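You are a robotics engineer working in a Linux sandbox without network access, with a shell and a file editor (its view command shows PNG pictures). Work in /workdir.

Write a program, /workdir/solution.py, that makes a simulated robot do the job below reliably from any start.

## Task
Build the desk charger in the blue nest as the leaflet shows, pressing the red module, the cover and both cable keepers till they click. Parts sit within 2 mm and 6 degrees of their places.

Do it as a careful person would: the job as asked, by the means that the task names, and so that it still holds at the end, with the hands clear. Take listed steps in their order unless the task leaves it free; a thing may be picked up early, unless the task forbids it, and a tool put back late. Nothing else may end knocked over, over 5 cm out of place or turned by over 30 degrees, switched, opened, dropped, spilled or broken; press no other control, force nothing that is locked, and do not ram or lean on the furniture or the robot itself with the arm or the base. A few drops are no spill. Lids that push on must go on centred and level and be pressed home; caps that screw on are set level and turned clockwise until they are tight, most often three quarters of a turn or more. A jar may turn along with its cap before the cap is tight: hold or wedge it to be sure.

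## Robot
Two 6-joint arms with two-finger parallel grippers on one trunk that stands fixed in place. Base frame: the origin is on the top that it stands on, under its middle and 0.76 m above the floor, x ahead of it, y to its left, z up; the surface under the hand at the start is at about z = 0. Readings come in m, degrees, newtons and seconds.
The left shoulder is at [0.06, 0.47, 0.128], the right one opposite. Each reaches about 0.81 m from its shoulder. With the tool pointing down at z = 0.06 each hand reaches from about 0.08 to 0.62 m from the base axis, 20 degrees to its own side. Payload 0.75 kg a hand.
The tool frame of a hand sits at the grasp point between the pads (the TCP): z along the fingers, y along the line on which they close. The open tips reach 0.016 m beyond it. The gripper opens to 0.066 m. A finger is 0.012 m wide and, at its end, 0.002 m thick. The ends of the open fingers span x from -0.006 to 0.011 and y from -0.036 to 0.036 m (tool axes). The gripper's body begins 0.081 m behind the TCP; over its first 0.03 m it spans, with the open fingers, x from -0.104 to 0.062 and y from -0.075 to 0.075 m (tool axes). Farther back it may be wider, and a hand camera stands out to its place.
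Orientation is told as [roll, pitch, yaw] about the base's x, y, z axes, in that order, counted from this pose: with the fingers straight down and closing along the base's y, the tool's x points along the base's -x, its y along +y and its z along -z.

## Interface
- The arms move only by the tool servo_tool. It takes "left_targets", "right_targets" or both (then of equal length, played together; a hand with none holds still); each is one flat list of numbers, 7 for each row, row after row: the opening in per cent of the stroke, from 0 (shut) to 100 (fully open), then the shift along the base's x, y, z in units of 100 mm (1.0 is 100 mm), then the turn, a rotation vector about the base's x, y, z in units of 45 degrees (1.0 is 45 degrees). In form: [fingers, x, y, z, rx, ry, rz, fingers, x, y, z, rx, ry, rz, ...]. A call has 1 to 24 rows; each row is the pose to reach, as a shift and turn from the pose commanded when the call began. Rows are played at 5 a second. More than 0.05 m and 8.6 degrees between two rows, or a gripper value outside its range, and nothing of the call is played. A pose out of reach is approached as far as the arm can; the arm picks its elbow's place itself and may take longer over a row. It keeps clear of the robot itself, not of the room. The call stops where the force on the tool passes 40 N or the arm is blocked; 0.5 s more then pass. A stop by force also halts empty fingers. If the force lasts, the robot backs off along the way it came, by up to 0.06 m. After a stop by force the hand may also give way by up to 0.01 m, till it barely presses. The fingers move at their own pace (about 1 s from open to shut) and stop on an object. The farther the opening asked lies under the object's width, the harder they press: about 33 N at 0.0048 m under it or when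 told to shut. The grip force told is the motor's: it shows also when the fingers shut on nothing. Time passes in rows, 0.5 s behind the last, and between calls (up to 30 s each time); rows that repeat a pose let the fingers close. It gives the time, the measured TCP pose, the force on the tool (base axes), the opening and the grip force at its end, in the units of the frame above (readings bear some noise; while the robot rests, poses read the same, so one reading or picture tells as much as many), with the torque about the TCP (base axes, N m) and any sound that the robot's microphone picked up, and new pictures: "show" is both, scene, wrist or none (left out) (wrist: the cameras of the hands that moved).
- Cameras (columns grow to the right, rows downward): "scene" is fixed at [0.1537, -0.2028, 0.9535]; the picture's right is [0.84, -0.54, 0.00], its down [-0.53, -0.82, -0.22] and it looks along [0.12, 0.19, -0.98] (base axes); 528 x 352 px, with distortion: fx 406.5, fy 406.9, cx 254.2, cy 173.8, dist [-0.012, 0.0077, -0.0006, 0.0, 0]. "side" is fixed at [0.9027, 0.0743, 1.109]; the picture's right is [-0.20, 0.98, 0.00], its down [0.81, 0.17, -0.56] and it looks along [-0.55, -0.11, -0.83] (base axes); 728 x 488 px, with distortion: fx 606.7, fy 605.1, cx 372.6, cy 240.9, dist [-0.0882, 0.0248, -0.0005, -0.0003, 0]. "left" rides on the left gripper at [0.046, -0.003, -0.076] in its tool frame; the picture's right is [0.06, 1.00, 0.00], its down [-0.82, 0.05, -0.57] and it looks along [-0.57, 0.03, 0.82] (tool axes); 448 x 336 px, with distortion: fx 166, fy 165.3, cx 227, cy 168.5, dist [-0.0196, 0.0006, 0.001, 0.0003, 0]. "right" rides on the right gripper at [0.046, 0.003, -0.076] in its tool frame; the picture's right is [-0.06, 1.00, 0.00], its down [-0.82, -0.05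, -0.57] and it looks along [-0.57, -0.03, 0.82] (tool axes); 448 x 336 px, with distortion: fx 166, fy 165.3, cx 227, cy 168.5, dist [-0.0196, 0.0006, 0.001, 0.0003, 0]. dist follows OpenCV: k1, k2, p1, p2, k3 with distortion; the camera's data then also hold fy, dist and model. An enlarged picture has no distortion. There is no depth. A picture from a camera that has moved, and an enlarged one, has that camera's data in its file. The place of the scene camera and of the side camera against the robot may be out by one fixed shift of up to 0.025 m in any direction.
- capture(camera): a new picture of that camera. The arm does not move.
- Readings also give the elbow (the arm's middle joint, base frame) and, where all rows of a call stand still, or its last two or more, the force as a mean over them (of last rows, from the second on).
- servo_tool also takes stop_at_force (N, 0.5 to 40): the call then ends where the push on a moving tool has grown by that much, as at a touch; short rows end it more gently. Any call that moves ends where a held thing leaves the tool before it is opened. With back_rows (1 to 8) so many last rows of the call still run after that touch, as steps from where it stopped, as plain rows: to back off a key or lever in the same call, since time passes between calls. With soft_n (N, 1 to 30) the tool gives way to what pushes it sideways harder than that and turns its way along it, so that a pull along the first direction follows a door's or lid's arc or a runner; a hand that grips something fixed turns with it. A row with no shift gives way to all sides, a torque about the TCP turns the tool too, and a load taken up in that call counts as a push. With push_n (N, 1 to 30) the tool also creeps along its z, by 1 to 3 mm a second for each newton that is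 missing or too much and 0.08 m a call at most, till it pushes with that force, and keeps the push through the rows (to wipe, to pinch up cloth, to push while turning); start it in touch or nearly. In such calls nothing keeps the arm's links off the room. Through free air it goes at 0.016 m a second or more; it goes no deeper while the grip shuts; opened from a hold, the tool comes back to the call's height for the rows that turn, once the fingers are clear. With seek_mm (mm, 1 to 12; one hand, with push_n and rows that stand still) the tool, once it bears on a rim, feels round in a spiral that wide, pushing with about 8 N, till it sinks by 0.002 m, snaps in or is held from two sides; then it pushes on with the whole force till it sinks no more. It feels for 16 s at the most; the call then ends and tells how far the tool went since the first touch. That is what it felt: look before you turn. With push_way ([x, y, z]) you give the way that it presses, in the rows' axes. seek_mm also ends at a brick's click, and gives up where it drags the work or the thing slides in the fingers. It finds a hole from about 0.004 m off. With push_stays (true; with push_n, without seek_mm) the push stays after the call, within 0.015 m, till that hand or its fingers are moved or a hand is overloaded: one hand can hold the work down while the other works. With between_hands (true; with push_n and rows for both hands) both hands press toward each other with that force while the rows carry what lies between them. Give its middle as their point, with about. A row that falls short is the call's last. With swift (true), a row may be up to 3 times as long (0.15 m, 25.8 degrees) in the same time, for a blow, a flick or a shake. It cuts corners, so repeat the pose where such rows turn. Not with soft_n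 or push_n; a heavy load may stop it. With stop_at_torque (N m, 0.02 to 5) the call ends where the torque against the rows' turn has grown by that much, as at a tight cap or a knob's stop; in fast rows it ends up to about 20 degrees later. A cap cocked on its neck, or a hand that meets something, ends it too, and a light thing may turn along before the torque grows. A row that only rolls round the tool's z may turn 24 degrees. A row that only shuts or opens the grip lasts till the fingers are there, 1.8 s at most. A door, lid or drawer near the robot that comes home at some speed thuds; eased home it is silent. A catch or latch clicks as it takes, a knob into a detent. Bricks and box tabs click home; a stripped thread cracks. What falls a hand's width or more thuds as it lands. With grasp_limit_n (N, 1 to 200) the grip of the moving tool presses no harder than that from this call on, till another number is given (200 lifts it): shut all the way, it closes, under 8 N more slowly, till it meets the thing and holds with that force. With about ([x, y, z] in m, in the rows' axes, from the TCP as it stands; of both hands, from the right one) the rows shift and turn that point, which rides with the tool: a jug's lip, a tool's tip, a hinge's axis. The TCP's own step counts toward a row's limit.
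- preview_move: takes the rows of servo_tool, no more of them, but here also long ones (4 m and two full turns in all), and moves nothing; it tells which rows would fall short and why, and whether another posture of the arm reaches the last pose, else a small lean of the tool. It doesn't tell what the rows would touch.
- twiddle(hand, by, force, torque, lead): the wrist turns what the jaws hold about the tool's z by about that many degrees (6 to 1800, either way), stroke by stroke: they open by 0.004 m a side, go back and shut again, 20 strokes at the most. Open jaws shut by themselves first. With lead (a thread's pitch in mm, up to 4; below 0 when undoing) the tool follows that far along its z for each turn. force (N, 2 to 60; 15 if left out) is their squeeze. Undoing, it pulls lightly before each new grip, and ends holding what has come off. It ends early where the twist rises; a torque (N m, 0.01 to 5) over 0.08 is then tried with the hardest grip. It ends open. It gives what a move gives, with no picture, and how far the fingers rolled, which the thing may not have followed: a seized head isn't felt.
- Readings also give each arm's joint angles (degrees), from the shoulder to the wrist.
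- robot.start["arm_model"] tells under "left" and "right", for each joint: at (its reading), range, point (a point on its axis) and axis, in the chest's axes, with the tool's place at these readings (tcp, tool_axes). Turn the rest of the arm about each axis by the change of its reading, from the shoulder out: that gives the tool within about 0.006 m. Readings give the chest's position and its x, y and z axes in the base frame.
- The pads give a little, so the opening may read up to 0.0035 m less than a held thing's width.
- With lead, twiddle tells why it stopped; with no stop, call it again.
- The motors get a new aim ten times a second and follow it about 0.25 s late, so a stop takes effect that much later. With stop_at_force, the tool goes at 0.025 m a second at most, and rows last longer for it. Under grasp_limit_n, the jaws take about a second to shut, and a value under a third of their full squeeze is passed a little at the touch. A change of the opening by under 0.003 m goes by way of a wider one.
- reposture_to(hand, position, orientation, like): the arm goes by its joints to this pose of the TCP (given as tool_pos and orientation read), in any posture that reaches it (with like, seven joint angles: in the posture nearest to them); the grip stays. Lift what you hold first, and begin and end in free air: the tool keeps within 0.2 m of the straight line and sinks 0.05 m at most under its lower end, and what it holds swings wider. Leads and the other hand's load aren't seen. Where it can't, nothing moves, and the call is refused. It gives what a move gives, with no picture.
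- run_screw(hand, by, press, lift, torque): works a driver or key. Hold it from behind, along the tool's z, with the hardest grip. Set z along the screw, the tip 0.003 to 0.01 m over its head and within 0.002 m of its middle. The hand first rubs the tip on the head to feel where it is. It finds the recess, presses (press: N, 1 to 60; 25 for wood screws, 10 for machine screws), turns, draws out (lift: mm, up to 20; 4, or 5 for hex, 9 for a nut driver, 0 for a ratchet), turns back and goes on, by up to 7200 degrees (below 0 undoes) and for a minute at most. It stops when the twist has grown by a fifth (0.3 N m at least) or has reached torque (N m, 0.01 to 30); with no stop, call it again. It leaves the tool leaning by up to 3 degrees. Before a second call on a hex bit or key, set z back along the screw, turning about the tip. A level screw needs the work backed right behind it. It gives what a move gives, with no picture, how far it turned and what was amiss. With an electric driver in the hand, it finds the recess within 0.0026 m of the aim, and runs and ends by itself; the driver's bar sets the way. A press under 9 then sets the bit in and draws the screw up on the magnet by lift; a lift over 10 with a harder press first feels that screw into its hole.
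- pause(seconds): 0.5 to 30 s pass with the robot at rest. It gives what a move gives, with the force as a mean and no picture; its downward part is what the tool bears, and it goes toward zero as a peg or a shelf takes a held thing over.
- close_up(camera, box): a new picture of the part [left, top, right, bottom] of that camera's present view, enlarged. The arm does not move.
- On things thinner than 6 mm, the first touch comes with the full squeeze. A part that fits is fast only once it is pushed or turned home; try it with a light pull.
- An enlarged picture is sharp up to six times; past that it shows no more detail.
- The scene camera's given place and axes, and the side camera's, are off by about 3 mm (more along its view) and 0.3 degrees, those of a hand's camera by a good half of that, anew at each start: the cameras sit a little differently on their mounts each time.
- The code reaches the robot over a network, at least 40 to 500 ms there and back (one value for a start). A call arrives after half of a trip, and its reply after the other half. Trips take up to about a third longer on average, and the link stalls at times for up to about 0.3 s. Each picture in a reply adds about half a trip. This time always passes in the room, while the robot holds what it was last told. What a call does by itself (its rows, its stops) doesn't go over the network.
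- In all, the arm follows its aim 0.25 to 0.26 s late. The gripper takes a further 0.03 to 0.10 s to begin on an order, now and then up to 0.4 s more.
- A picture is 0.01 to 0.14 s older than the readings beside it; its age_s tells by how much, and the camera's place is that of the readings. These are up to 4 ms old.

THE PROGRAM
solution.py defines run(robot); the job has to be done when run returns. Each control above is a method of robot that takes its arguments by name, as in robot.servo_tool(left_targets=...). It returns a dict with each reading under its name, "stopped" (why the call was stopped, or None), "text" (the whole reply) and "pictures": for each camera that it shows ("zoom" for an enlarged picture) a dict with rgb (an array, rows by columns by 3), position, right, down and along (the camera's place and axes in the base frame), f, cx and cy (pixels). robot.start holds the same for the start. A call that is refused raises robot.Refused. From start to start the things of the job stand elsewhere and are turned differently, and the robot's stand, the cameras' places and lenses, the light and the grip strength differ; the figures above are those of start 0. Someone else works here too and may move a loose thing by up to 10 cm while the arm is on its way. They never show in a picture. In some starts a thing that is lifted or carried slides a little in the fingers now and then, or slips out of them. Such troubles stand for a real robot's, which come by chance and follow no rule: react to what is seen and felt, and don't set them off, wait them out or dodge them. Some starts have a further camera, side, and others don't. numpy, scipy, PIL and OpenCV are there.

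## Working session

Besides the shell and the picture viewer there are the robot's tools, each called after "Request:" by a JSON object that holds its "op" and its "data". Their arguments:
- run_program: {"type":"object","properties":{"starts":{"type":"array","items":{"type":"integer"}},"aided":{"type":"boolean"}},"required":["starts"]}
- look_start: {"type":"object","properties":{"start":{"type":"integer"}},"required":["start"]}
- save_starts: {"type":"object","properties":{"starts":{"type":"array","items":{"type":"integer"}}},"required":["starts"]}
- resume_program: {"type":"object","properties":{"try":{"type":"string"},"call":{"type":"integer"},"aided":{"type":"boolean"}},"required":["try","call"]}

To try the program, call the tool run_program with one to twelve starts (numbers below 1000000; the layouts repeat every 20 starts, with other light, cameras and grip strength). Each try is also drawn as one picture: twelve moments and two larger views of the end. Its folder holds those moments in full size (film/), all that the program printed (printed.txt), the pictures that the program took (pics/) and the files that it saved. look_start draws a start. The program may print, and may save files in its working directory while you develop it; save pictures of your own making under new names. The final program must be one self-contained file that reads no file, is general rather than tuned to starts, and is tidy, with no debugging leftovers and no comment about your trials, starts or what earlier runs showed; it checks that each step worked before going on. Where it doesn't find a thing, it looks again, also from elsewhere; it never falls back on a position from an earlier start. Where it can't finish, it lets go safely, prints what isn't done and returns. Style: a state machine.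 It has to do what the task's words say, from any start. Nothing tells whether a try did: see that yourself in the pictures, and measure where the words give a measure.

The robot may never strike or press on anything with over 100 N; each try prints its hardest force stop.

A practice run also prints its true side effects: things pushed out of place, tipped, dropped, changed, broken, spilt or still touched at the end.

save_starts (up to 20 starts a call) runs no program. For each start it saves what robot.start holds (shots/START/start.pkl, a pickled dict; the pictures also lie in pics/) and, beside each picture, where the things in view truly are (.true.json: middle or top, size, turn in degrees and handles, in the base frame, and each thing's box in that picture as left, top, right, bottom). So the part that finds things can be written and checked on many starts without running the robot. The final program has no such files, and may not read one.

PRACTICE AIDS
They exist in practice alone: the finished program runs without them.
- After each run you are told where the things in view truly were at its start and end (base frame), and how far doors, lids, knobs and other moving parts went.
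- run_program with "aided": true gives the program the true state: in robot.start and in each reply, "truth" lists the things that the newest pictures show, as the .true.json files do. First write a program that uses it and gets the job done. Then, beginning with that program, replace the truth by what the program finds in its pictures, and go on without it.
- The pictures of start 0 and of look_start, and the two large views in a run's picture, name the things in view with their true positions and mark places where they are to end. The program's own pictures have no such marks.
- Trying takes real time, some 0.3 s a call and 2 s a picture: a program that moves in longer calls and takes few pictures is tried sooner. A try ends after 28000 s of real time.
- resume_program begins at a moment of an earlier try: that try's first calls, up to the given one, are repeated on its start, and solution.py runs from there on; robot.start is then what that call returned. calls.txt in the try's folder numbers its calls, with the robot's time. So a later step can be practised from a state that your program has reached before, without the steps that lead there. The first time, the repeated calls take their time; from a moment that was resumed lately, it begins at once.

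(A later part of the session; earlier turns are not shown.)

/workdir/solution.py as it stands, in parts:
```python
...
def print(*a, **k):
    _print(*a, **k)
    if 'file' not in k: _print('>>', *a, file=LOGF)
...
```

View /workdir/runs/039_start1061/film.png

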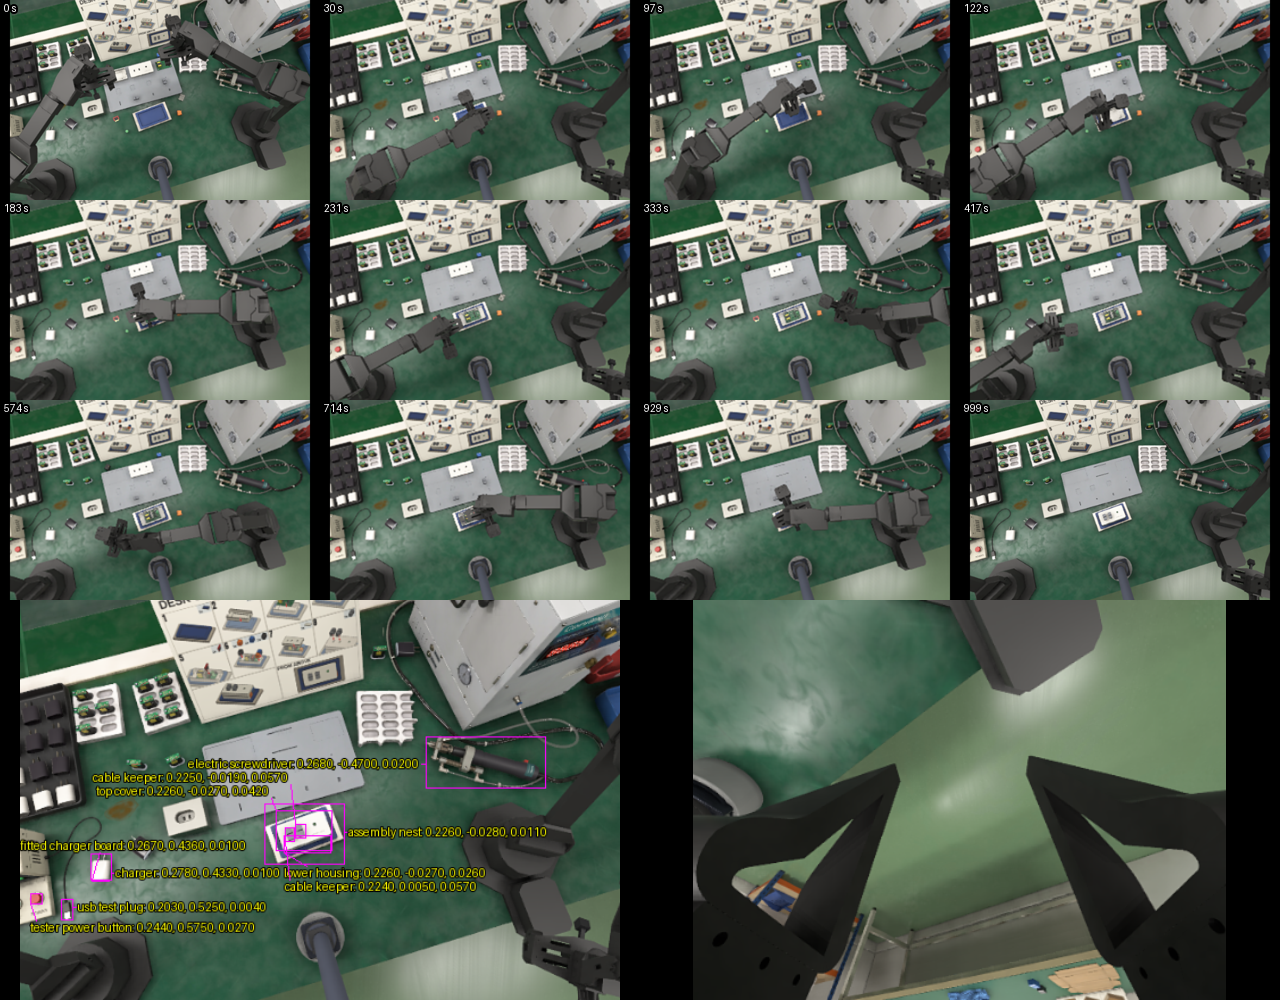

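```bash
cd /workdir && ls && ls bak src dev runs | tail -80 && wc -l src/*.py && python dev/lint.py; diff -r src bak/src_n && echo same
```

```text
bak
dev
pics
runs
shots
solution.py
src
start0
033_start1006
033_start1007
033_start1008
033_start1009
033_start1010
033_start1011
034_start1012
034_start1013
034_start1014
034_start1015
034_start1016
034_start1017
034_start1018
034_start1019
034_start1020
034_start1021
034_start1022
034_start1023
035_start1018
035_start1021
035_start1024
035_start1025
035_start1026
035_start1027
035_start1028
035_start1029
035_start1030
035_start1031
035_start1032
035_start1033
036_start1034
036_start1035
036_start1036
036_start1037
036_start1038
036_start1039
036_start1040
036_start1041
036_start1042
036_start1043
036_start1044
036_start1045
037_start1040
037_start340
037_start345
037_start351
038_start351
038_start360
038_start362
038_start363
038_start366
038_start367
038_start369
038_start373
038_start375
038_start378
039_start1046
039_start1047
039_start1048
039_start1049
039_start1050
039_start1051
039_start1052
039_start1053
039_start1054
039_start1055
039_start1060
039_start1061

src:
a_geom.py
b_model.py
c_parts.py
d_fit.py
e_find.py
f_arm.py
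g_belief.py
h_plan.py
j_bench.py
k_job.py
   106 src/a_geom.py
   193 src/b_model.py
   184 src/c_parts.py
   266 src/d_fit.py
   268 src/e_find.py
   232 src/f_arm.py
   206 src/g_belief.py
   309 src/h_plan.py
   444 src/j_bench.py
   558 src/k_job.py
  2766 total
never read: ['__call__', '_']
no doc: ['nest_solids', 'cooler_solids', 'module_solids', 'keeper_solids', 'block_kind', 'fitted', 'sighted', '__call__', 'cheapest', 'judged', 'penalties']
lines 2767 >120: 0 >125: 0 >130: 0 max 120
same
```

```bash
cd /workdir && cat dev/mk.py && cat src/k_job.py
```

```text
# usage: mk.py [final] | key=value ...
import sys,glob,json
code=''.join(open(f).read() for f in sorted(glob.glob('/workdir/src/*.py')))
if sys.argv[1:]!=['final']:
    cfg={}
    for a in sys.argv[1:]:
        k,v=a.split('='); cfg[k]=int(v) if v.lstrip('-').isdigit() else v
    if 'resume' in cfg: cfg['resume']=glob.glob('/workdir/runs/'+cfg['resume'])[0]; print(cfg['resume'])
    code+='\nCONFIG = %r\n'%cfg+open('/workdir/dev/harness.py').read()
    if 'extra' in cfg: code+=open('/workdir/dev/'+cfg['extra']).read()
compile(code,'solution.py','exec'); open('/workdir/solution.py','w').write(code)


# ---------------------------------------------------------------- the job

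class Pecks:
    """Chooses where to try a hole next, from where the part has landed in vain."""

    GRID = np.stack(np.mgrid[-3:3.01:0.15, -3:3.01:0.15], -1)

    def __init__(self):
        self.odds, self.count = np.exp(-np.linalg.norm(self.GRID, axis=2) / 0.45), 0
        self.drift = np.zeros(2)

    def wish(self):
        """The spot, from the believed seat, where the hole most likely is."""
        chance = cv2.GaussianBlur(self.odds, (0, 0), 3)
        return self.GRID[np.unravel_index(chance.argmax(), chance.shape)]

    def aim(self):
        """Where to aim, given how the arm has drifted on its way down."""
        return np.r_[self.wish() - self.drift, 0]

    def missed(self, landing):
        """Takes in that the part did not go home where it landed."""
        self.count += 1
        self.drift += np.clip(landing[:2] - self.wish(), -2, 2) / min(self.count + 1, 4)
        self.odds *= 1 - 0.8 * np.exp(-(np.abs(self.GRID - landing[:2]).max(2) / 0.55) ** 4)


class Job:
    """The state machine. Each state is a method that returns the next one.

    At first:        withdraw > survey
    For each step:   find > choose > pick > carry > align > insert > check > accept
    At the end:      inspect > finish > report
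    Not in sight:    find > search > find
    For a new grasp: carry > put_down > find
    No click yet:    check > press > accept
    After Trouble:   recover > review > inspect > find, or after too much of it give_up > finish
    """

    SQUEEZE, MOST_TROUBLES, MOST_PICKS = 28, 10, 14

    def __init__(self, robot):
        self.bench = Bench(robot)
        self.part = self.plan = self.origin = self.pecks = None
        self.troubles, self.picks = collections.Counter(), collections.Counter()
        self.spoilt, self.clicked, self.looks, self.shaken = [], self.bench.robot.clicked, 0, False
        self.hints = {}  # for a part: how far from its believed place it may lie, and the trust in its believed turn
        self.state = self.withdraw

    def run(self):
        """Goes from state to state; a fit that breaks down on a picture counts as trouble too."""
        while self.state:
            try:
                self.state = self.state()
            except (Trouble, ValueError, IndexError, cv2.error) as trouble:
                print(f'{self.step.name}: {trouble}')
                self.troubles[self.step.name] += 1
                self.state = self.after_trouble()

    def after_trouble(self):
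        """The state that follows when the present one has failed."""
        if self.state in (self.give_up, self.finish):
            return self.report
        if self.troubles[self.step.name] > self.MOST_TROUBLES:
            return self.give_up
        return self.state if self.state in (self.withdraw, self.survey) else self.recover

    @property
    def left(self):
        """The steps that are not done."""
        return [step for step in STEPS if step.name not in self.bench.fitted]

    @property
    def step(self):
        return RESEAT if 'lower housing' in self.bench.riders else (self.left or STEPS[-1:])[0]

    @property
    def caught(self):
        """Whether the step's click has been heard."""
        return bool(self.step.press) and self.part in self.clicked

    def base(self, step):
        return self.bench.fitted.get(step.base, self.bench.nest)

    def seats(self, step, ways_round=NEST.twins):
        """The poses in which a step's part is in its place; in the nest it may go either way round."""
        base = self.base(step)
        return [base.pose @ twin @ step.seat for twin in (ways_round if base.kind is NEST else [np.eye(4)])]

    def seat(self, step=None, part=None):
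        """The part's seat, turned as near to the part as it may be."""
        step, part = step or self.step, part or self.part
        T = self.plan.goal if part.holder and self.plan.final else part.pose
        return min((twin_near(step.kind, seat, T) for seat in self.seats(step)), key=lambda seat: angle(seat @ inv(T)))

    def misfit(self, step=None, part=None):
        """The step from the seat to the part, in the seat's axes."""
        part = part or self.part
        seat, middle = self.seat(step, part), shift(*part.kind.model.middle)
        return both(seat).T @ gap(part.pose @ middle, seat @ middle)

    def sits(self, step=None, part=None, high=0.0):
        """Whether the part is believed to be in its seat, or at most that much over it."""
        step, part = step or self.step, part or self.part
        misfit = self.misfit(step, part) / (2 if step.press and part in self.clicked else 1)
        misfit[2] -= np.clip(misfit[2], 0, high)
        return np.linalg.norm(misfit[:3]) < 1.8 and np.linalg.norm(misfit[3:5 if part.kind is GUIDE else 6]) < 5.5

    def strays(self):
        """The parts of later steps that have come to lie on the work."""
        others = [part for part in self.bench.loose() if part.kind is not self.step.kind and part not in self.clicked]
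        return [part for part in others if self.bench.over_nest(part)
                and not any(self.sits(step, part, step.proud) for step in self.left if step.kind is part.kind)]

    def tool_for(self, T):
        """The tool's pose that puts the held part at T."""
        return T @ inv(self.part.local)

    def withdraw(self):
        """Takes both arms out of the fixed cameras' view."""
        for arm in self.bench.arms:
            arm.anchor()
            if abs(arm.joints[0]) < 140:
                arm.follow([arm.joints - (0, 4, 0, 0, 0, 0), arm.folded(max(abs(arm.joints[0]), 50)), arm.folded(150)])
        return self.survey

    def survey(self):
        """Finds the tray, the nest and the parts with a fixed camera."""
        bench = self.bench
        camera = bench.overheads[self.troubles[self.step.name] % len(bench.overheads)]
        view = camera.panorama(bench.robot, WORK_AREA, 1.5)
        bench.find_fixture(view, bench.tray)
        view = bench.balance(view)
        bench.find_fixture(view, bench.nest)
        bench.use(bench.nearest_arm(bench.nest.middle))
        bench.scan(view)
        return self.find

    def find(self):
        """Measures the next part with the hand's camera, or first one that is in its way."""
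        bench, step = self.bench, self.step
        rivals = self.strays() or [part for part in bench.loose() if part.kind is step.kind]
        if not rivals:
            return self.search
        self.part = part = self.part if self.part in rivals else rivals[0]
        place, (reach, trust) = part.middle, self.hints.pop(part, (14, 0.0))
        if any(rider.holder is part for rider in bench.riders.values()):
            trust = 1.0  # what rides on it hides which way round it lies
        bench.use(bench.nearest_arm(place))
        if not bench.locate(part, place, reach, trust):
            part.local = shift(*(place - part.middle)) @ part.local
            bench.refute(part)
            return self.search if part.kind is step.kind else self.find
        if part.kind is not step.kind:
            return self.choose if part in self.strays() else self.find
        self.looks = 0
        if self.sits(high=step.proud):
            return self.press if step.press and not self.caught else self.accept
        if self.caught and step.kind is not COVER:
            if bench.over_nest(part):
                raise Trouble('it has clicked, but is not seen in its place')
            self.clicked.discard(part)
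        return self.choose

    def search(self):
        """Looks for the next part once more: twice from above, in each half of the nest, then from other places."""
        bench, number = self.bench, self.looks
        self.looks += 1
        if number in (2, 3):
            part = next(part for part in bench.missing if part.kind is self.step.kind)
            half = apply(bench.nest.pose, 35 * SIDES[number - 2] * X)
            bench.enter(part, part.kind.resting(np.eye(3), half, NEST_FLOOR), bench.nest)
            self.part, self.hints[part] = part, (48, 0.0)
            return self.find
        view = bench.overview(max(number - 3, 0))
        if view is None:
            self.looks = 0
            self.troubles[self.step.name] += 4
            raise Trouble('it is nowhere to be seen')
        if view.source is bench.overheads[0]:
            bench.find_nest(view, 160)
        bench.scan(view, self.step.kind)
        return self.find

    def choose(self):
        """Chooses the arm, the grasp and the goal. A grasp that has failed is shunned, as is one stop after another."""
        bench, part, step = self.bench, self.part, self.step

        def penalties(arm, tools):
            cost = np.full(len(tools), 0.0 if arm is bench.arm else 0.4)
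            for tool in self.spoilt:
                cost += 1.5 * (np.linalg.norm(tools[:, :3, :3] - tool[:3, :3], axis=(1, 2)) < 0.5)
            return cost

        self.picks[step.name] += 1
        if self.picks[step.name] > self.MOST_PICKS:
            return self.give_up
        room, astray = bench.room(part), part.kind is not step.kind
        toll = 1.5 + 0.75 * max(self.picks[step.name] - 2, 0)
        if astray:
            seats = table_stops(room, part.kind, [part.middle])
        else:
            seats = self.seats(step, self.handy_ways_round() if step.kind is HOUSING else NEST.twins)
        for _ in range(4):  # a flat part may lie in one of the tray's shallow pockets
            for spare in (PICK_SPARE, 3.5):
                self.plan = plan_transfer(bench.arms, part.kind, part.pose, seats, room, spare, penalties, toll)
                if self.plan:
                    self.plan = self.plan._replace(final=self.plan.final and not astray)
                    bench.use(self.plan.arm)
                    return self.pick
            room.lower(1.2)
        raise Trouble('there is no way to take hold of it')

    def handy_ways_round(self):
        """The ways round in the nest that leave the hand most room to bring the module in."""
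        bench, costs = self.bench, []
        module = next((part for part in bench.loose() if part.kind is MODULE), None)
        if module is None:
            return NEST.twins
        for twin in NEST.twins:
            built = {'nest': Thing(NEST, bench.nest.pose @ twin)}
            for step in itertools.takewhile(lambda step: step.kind is not MODULE, STEPS):
                built[step.name] = Thing(step.kind, built[step.base].pose @ step.seat)
            gone = [thing.kind for thing in built.values()] + [MODULE]
            things = [*built.values()] + [part for part in bench.loose() if part.kind not in gone]
            seats = [built[step.base].pose @ step.seat for step in STEPS if step.kind is MODULE]
            plan = plan_transfer(bench.arms, MODULE, module.pose, seats, Room(bench.tray, things, bench.clutter))
            costs.append(plan.cost if plan else np.inf)
        return [twin for twin, cost in zip(NEST.twins, costs) if cost <= min(costs) + 0.1]

    def pick(self):
        """Takes hold of the part, lifts it and measures how it sits in the fingers."""
        bench, part, plan = self.bench, self.part, self.plan
        arm, size = bench.arm, part.kind.model.size

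        def above(height):
            tool = part.pose @ plan.grip
            return shift(*unit(Z - tool[2, 1] * tool[:3, 1]) * height) @ tool

        arm.opening = min(plan.width + plan.spare, Arm.STROKE)
        self.spoilt.append(above(0))
        bench.go(above(32))
        if not bench.track(bench.picture(part.middle, 1.1 * size + 12), part, sliding(2, 3), 0.4 * part.kind.contrast):
            raise Trouble('it is no longer where it was seen')
        self.origin = part.pose
        if bench.over_nest(part) and self.step is not RESEAT:
            self.origin = part.kind.resting(part.pose[:3, :3], free_spots(bench.room(), part.kind, [part.middle])[0], 0)
        for height, stride, tolerance in ((16, 5, (1.5, 1.5, 3)), (0, 3, (1.2, 1.2, 0.7))):
            arm.glide(above(height), stride)
            arm.settle(above(height), tolerance, 3)
            if np.linalg.norm(gap(above(height), arm.pose)[:3]) > 4.5:
                raise Trouble('something is in the way of the fingers')
        arm.grip(0, grasp_limit_n=self.SQUEEZE)
        if not -4 < arm.width - plan.width < 2.5:
            if arm.width < 1.5:
                bench.refute(part)
            arm.grip(plan.width + plan.spare)
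            raise Trouble('the fingers did not close on it as planned')
        bench.belief.hand(part, arm)
        bench.robot.handled = part
        self.centre_in_pads(np.array([0.4, 2, 0.3, 4, 1.5, 4]))
        arm.glide(raised(arm.pose, 12), 4, free=False)
        arm.glide(raised(arm.pose, 22))
        self.check_hold(bench.picture(part.middle, 1.1 * size + 10))
        self.spoilt.pop()
        return self.carry

    def centre_in_pads(self, slack):
        """Takes in that the pads have moved the part by about the slack, and hold it square between them."""
        part, belief = self.part, self.bench.belief
        belief.loosen([part], slack)
        closing = part.local[:3, :3] @ self.plan.grip[:3, 1]
        grip = self.plan.grip[:3, 3] + self.plan.grip[:3, :3] @ TIP
        R = aligning(closing, Y) @ part.local[:3, :3]
        square = pose(R, apply(part.local, grip) * (1, 0, 1) - R @ grip)
        tool = Thing(None, np.eye(4), part.holder)
        belief.assume(part, tool, part.holder.pose @ square, (ANY, 0.25, ANY, 1.5, ANY, 1.0))

    def holding(self):
        return bool(self.part and self.part.holder) and self.bench.arm.width > self.plan.width - 5

    def check_hold(self, view):
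        """Makes sure that the part is still held, and measures where."""
        if not self.holding():
            raise Trouble('it has slipped out of the fingers')
        view = view.brightened() if self.part.kind.contrast < 1 else view
        if not self.bench.track(view, self.part, np.array([2, 0.2, 3.5, 1.2, 3, 1.2]), need=0.35):
            raise Trouble('it is not in the fingers as it should be')

    def hover(self):
        """How high over its seat the part is brought; a large one has to clear what lies beside the nest."""
        return max(self.step.sink + 26, (64 - self.seat()[2, 3]) * (self.step.kind in SHELLS))

    def carry(self):
        """Brings the part over its goal."""
        self.pecks = Pecks()
        over = raised(self.seat(), self.hover()) if self.plan.final else raised(self.plan.goal, 26)
        self.bench.go(self.tool_for(over))
        return self.align if self.plan.final else self.put_down

    def put_down(self):
        """Sets the part on the table, to be taken up anew."""
        bench, part, goal = self.bench, self.part, self.plan.goal
        try:
            self.check_hold(bench.picture(part.middle, 1.1 * part.kind.model.size + 10))
        except Trouble:
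            if not self.holding():
                raise
        bench.arm.glide(self.tool_for(raised(goal, 4)), 5, free=False)
        bench.arm.glide(self.tool_for(raised(goal, -1)), 1.5, free=False)
        self.let_go(PICK_SPARE)
        self.hints[part] = 18, 0.17
        if self.shaken:
            return self.review
        self.spoilt = []
        return self.find

    def let_go(self, spare):
        """Stops pushing, opens the fingers by the spare and lifts the hand."""
        bench, arm = self.bench, self.bench.arm
        bench.belief.hand(self.part, None)
        arm.relax()
        arm.grip(self.plan.width + min(spare, self.plan.spare))
        arm.glide(raised(arm.pose, 12), 3, free=False)
        arm.glide(raised(arm.pose, 16))

    def look_at_seat(self, margin):
        """Measures the held part and the work in one picture, and tells if the work was seen."""
        model, seat = self.part.kind.model, self.seat()
        between = (self.part.middle + apply(seat, model.middle)) / 2
        view = self.bench.picture(between, max(0.9 * model.size, 45) + margin)
        self.check_hold(view)
        return self.bench.track_work(view)

    def align(self):
        """Brings the part close over its seat. A large one hides that, so it is first held to either side."""
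        arm, sink, large, seen = self.bench.arm, self.step.sink, self.step.kind in SHELLS, False
        for aside in PEEKS if large else (0,):
            over = self.tool_for(self.seat() @ shift(0, aside, self.hover()))
            if np.linalg.norm(gap(over, arm.pose)[:3]) > 8 and np.isfinite(arm.strain(over)):
                arm.glide(over, 15)
            seen |= self.look_at_seat(85)
        if seen:
            if large:
                arm.glide(self.tool_for(raised(self.seat(), self.hover() - 6)), 10)
            arm.glide(self.tool_for(raised(self.seat(), sink + 4)), 5)
            if self.look_at_seat(40) or large:
                return self.insert
        raise Trouble('its place is not where it was')

    def insert(self):
        """Lowers the part once, and pushes it home if it goes in."""
        bench, step, arm, pecks = self.bench, self.step, self.bench.arm, self.pecks

        def over_seat(height):
            return self.tool_for(self.seat() @ shift(*pecks.aim() + height * Z))

        arm.glide(over_seat(step.sink + 2.5), 2, free=False)
        arm.settle(over_seat(step.sink + 2.5), (0.6, 0.6, 1.5), 1)
        arm.glide(over_seat(step.sink - 3.5), 1, free=False)
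        if step.kind is COVER and step.press:
            self.rub()
        if not self.holding():
            raise Trouble('it has slipped out of the fingers')
        landing = self.misfit()
        if landing[2] > step.sink + 12:
            self.spoilt.append(self.origin @ self.plan.grip)
            raise Trouble('it cannot be brought down to its place')
        entered = landing[2] < step.sink - 1.2 or self.caught
        if entered:
            arm.glide(self.tool_for(raised(self.seat(), -1)), 1.5, free=False)
            for force in (3, 6) if step.press else (3,):  # a catch clicks a little before it is fully home
                arm.bear_down(force)
        if self.caught:
            self.let_go(SEAT_SPARE)
            return self.check
        pecks.missed(landing)
        if entered or step.kind is COVER or pecks.count % 3 == 0:
            bench.belief.loosen([self.part], np.array([0.2, 0.1, 0.4, 0.5, 2.5, 0.5]), PAD)
            bench.shake_work()
            self.look_at_seat(40)
            misfit = self.misfit()
            if misfit[2] < (-1.8 if step.press else -4.5):
                raise Trouble('it has shifted in the fingers')
            if misfit[2] < max(step.proud / 2, step.sink - 5, 1.2) and np.linalg.norm(misfit[:2]) < 3:
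                self.let_go(SEAT_SPARE)
                return self.check
            if entered:
                arm.glide(raised(arm.pose, max(step.sink + 2 - misfit[2], 2)), 2, free=False)
        if pecks.count >= 24:
            self.spoilt.append(self.origin @ self.plan.grip)
            raise Trouble('it does not go in')
        if pecks.count % 6:
            return self.insert
        arm.glide(raised(arm.pose, 12), 3, free=False)
        bench.shake_work(0.9)
        return self.align

    def rub(self):
        """Works the cover to and fro on top of the blocks, so that its end walls drop into their grooves."""
        arm, wish, drift = self.bench.arm, self.pecks.wish(), np.zeros(2)
        phases = np.linspace(0, 2 * np.pi, 19)[1:]
        direction = Y if self.pecks.count % 2 else X
        for sweep in (0.7, -1.5, 1.5, -2.2):
            height = self.misfit()[2]
            if self.caught or height < 0.5 or not self.holding():
                return
            middle = self.seat() @ shift(*wish - drift, height)
            way = [middle @ shift(*sweep * np.sin(a) * direction) @ turn(Z, 3 * np.sin(3 * a)) for a in phases]
            arm.follow(arm.aim(np.array([self.tool_for(T) for T in way])), free=False, force=5)
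            drift += 0.6 * np.clip(self.misfit()[:2] - wish, -2, 2)

    def press(self):
        """Pushes the part with the shut fingers till it clicks."""
        bench, arm, part = self.bench, self.bench.arm, self.part
        self.picks[self.step.name] += 1
        point, bench.robot.handled = apply(part.pose, self.step.press), part
        heading, leans = np.degrees(np.arctan2(*(point - arm.shoulder)[1::-1])), np.repeat((0, 8, 16, 24), 2)
        R = np.array([rot(Z * heading) @ rot(Y * -lean) @ rot(Z * (yaw_of(part.pose) - heading + 90 + 180 * k)) @ DOWN
                      for k, lean in enumerate(leans)])
        tools = pose(R, point - R @ TIP)
        tool = tools[(arm.strain(tools) + (leans / 16) ** 2 + np.abs(arm.aim(tools) - arm.joints)[:, 5] / 400).argmin()]
        arm.opening = 0
        bench.go(raised(tool, 15))
        arm.glide(raised(tool, 3), 4)
        arm.settle(raised(tool, 3), (0.6, 0.6, 1.5), 2)
        arm.glide(raised(tool, -2), 1.5, free=False)
        for force in (5, 10, 16, 22, 28):
            if self.caught or arm.bear_down(force):
                break
        arm.glide(raised(tool, 8), 3, free=False)
        arm.opening = Arm.STROKE
        arm.glide(raised(tool, 30))
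        self.measure()
        if not self.sits() or (not self.caught and self.misfit()[2] > 0.7):
            return self.choose
        return self.accept

    def measure(self):
        """Measures the part against the work from two sides."""
        bench, part, views, seen = self.bench, self.part, [], []
        bench.belief.loosen([part], spread(0.7, 1.5))
        bench.shake_work()
        size = part.kind.model.size
        for _ in range(2):
            views.append(bench.view_of(part.middle, 125 + 0.4 * size, max(size, 50) + 35, views))
            if not bench.track_work(views[-1]):
                raise Trouble('the work is not where it was')
            seen.append(bench.track(views[-1], part, spread(1.5, 4), need=0.35))
        if not any(seen):
            self.hints[part] = 45, 0.0
            raise Trouble('it is not where it was let go')

    def check(self):
        """Makes sure that the part sits in its place, and has clicked if it should."""
        step = self.step
        self.measure()
        if step.press and not self.caught and self.sits(high=step.proud):
            return self.press
        if not self.sits():
            raise Trouble('it does not sit in its place')
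        return self.accept

    def accept(self):
        """Counts the step as done. Before and after the cover, and at the end, the work is inspected."""
        bench, step = self.bench, self.step
        play = 0.5, 0.5, 0.3, 0.5, 0.5, 10 if step.kind is GUIDE else 1
        bench.belief.assume(self.part, self.base(step), self.seat(), play)
        bench.mark_fitted(step, self.part)
        self.part, self.spoilt = None, []
        due = COVER in (step.kind, self.step.kind) or bench.built_on(step) or not self.left
        return self.inspect if due else self.find

    def inspect(self):
        """Makes sure that the fitted parts which can be seen still sit in their places."""
        bench, views, missed = self.bench, [], collections.Counter()
        cover = bench.fitted.get('top cover')
        shut = cover or (self.step.kind is COVER and self.caught)
        doubtful = [step for step in STEPS if step.name in bench.fitted and (step.kind in (COVER, KEEPER) or not shut)]
        if cover and cover in self.clicked:
            doubtful[0] = RESEAT
            bench.belief.loosen(bench.work()[1:], spread(1, 1))
        while doubtful and len(views) < 3:
            views.append(bench.view_of(bench.nest.middle + 20 * Z, 150, 140, views))
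            for step in list(doubtful) if bench.track_work(views[-1]) else ():
                part = bench.fitted[step.name]
                if bench.showing(views[-1], part) > 1.5 * part.kind.model.size:
                    along = [bench.fitted[name] for name in bench.built_on(step)]
                    slack = spread(2.5, 2.5) if step.base == 'nest' else spread(0.5, 1.5)
                    if bench.track(views[-1], part, slack, 0.3, along) and self.sits(step, part):
                        doubtful.remove(step)
                    missed[step.name] += 1
        for step in [step for step in doubtful if missed[step.name] > 1][:1]:
            print(f'{step.name}: it may have come loose')
            self.troubles[step.name] += 1
            if self.troubles[step.name] <= 3:
                self.part = bench.mark_loose(step)
        return self.find if self.left else self.finish

    def recover(self):
        """Lifts the hand clear; what it still holds goes back to where it came from."""
        bench, arm, part = self.bench, self.bench.arm, self.part
        self.shaken = True
        if part and part.holder and not self.holding():
            bench.belief.hand(part, None)
            part.local = part.kind.resting(part.local[:3, :3], part.middle, float(bench.room(part).height(part.middle)))
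            self.hints[part] = 45, 0.0
        elif part in bench.loose() and not bench.over_nest(part) and self.troubles[self.step.name] % 3 == 0:
            bench.refute(part)  # it may be another thing that looks like it
        if arm.pose[2, 3] < 110:
            arm.glide(raised(arm.pose, 30), 4, free=False)
        if not self.holding():
            return self.review
        if self.troubles[self.step.name] > 1:
            self.spoilt.append(self.origin @ self.plan.grip)
        self.plan = self.plan._replace(goal=self.origin, final=False)
        return self.carry

    def review(self):
        """Finds the nest and the loose things anew."""
        bench = self.bench
        view = bench.overview(0)
        bench.find_nest(view, 160)
        bench.scan(view)
        bench.use(bench.nearest_arm(bench.nest.middle))
        bench.find_nest()
        self.shaken = False
        return self.inspect

    def give_up(self):
        """Puts back what the hand holds."""
        if self.holding():
            self.bench.go(self.tool_for(raised(self.origin, 25)))
            self.bench.arm.glide(self.tool_for(self.origin), 3, free=False)
            self.let_go(PICK_SPARE)
        return self.finish

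    def finish(self):
        """Takes both hands clear of the work."""
        for arm in self.bench.arms:
            self.bench.park(arm)
        return self.report

    def report(self):
        """Tells what is not done."""
        done = [step for step in STEPS if step.name in self.bench.fitted]
        silent = [step for step in done if step.press and self.bench.fitted[step.name] not in self.clicked]
        for heading, steps in (('Not fitted', self.left), ('In place, but not heard to click', silent)):
            if steps:
                print(f'{heading}: ' + ', '.join(step.name for step in steps))
        if not self.left and not silent:
            print('The charger is built.')


def run(robot):
    Job(robot).run()
```

```bash
cd /workdir && python dev/mk.py final && cp solution.py bak/final_040.py && wc solution.py && grep -n -i -E "open\(|import |truth|debug|trial|start [0-9]|earlier|TODO|imwrite|\.save|pickle|print\(" solution.py; python -c "
import importlib.util,sys
s=importlib.util.spec_from_file_location('s','/workdir/solution.py');m=importlib.util.module_from_spec(s);s.loader.exec_module(m);print(m.run)"; sed -n 1,40p solution.py
```

```text
  2766  17137 139486 solution.py
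9:import collections
10:import functools
11:import itertools
13:import cv2
14:import numpy as np
15:from scipy.spatial import ConvexHull
16:from scipy.spatial.transform import Rotation
848:    """The first so many of the poses that are not much the same as an earlier one."""
1747:def vantage(arm, point, distance, room, earlier):
1748:    """A tool pose whose camera sees the point from that far, if possible from another side than the earlier rays."""
1758:    for ray in earlier:
1883:    def view_of(self, point, distance, field, earlier=()):
1884:        """Goes where the hand's camera sees the point, from another side than in the earlier views, and looks."""
1885:        rays = [unit(point - view.camera[:3, 3]) for view in earlier]
2069:            earlier = [rival[-1].T for _, rival in rivals]
2070:            rivals = weighed(views, kind, fresh[:3] + earlier + fresh[3:], part.pose, trust)
2266:                print(f'{self.step.name}: {trouble}')
2704:            print(f'{step.name}: it may have come loose')
2760:                print(f'{heading}: ' + ', '.join(step.name for step in steps))
2762:            print('The charger is built.')
<function run at 0x7fae3e27b380>
"""Builds the desk charger in the blue nest.

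The things are found by fitting solid models of them to the edges in the pictures. A Kalman filter joins
these measurements and so learns the errors of the arms and cameras as well. The state machine, Job, is
at the end of the file.

Lengths are in mm and angles in degrees unless said otherwise; a pose is a 4x4 matrix.
"""
import collections
import functools
import itertools

import cv2
import numpy as np
from scipy.spatial import ConvexHull
from scipy.spatial.transform import Rotation

cv2.setNumThreads(1)

# ---------------------------------------------------------------- poses

X, Y, Z = np.eye(3)
DOWN = np.diag([-1.0, 1.0, -1.0])


def unit(v):
    return v / (np.linalg.norm(v, axis=-1, keepdims=True) + 1e-12)


def rot(vector):
    """The rotation matrix of a rotation vector."""
    return cv2.Rodrigues(np.radians(np.array(vector, float)))[0]


def rotvec(R):
    return Rotation.from_matrix(R).as_rotvec(degrees=True)


def angle(R):
    return float(np.degrees(np.arccos(np.clip((np.trace(R[:3, :3]) - 1) / 2, -1, 1))))
```

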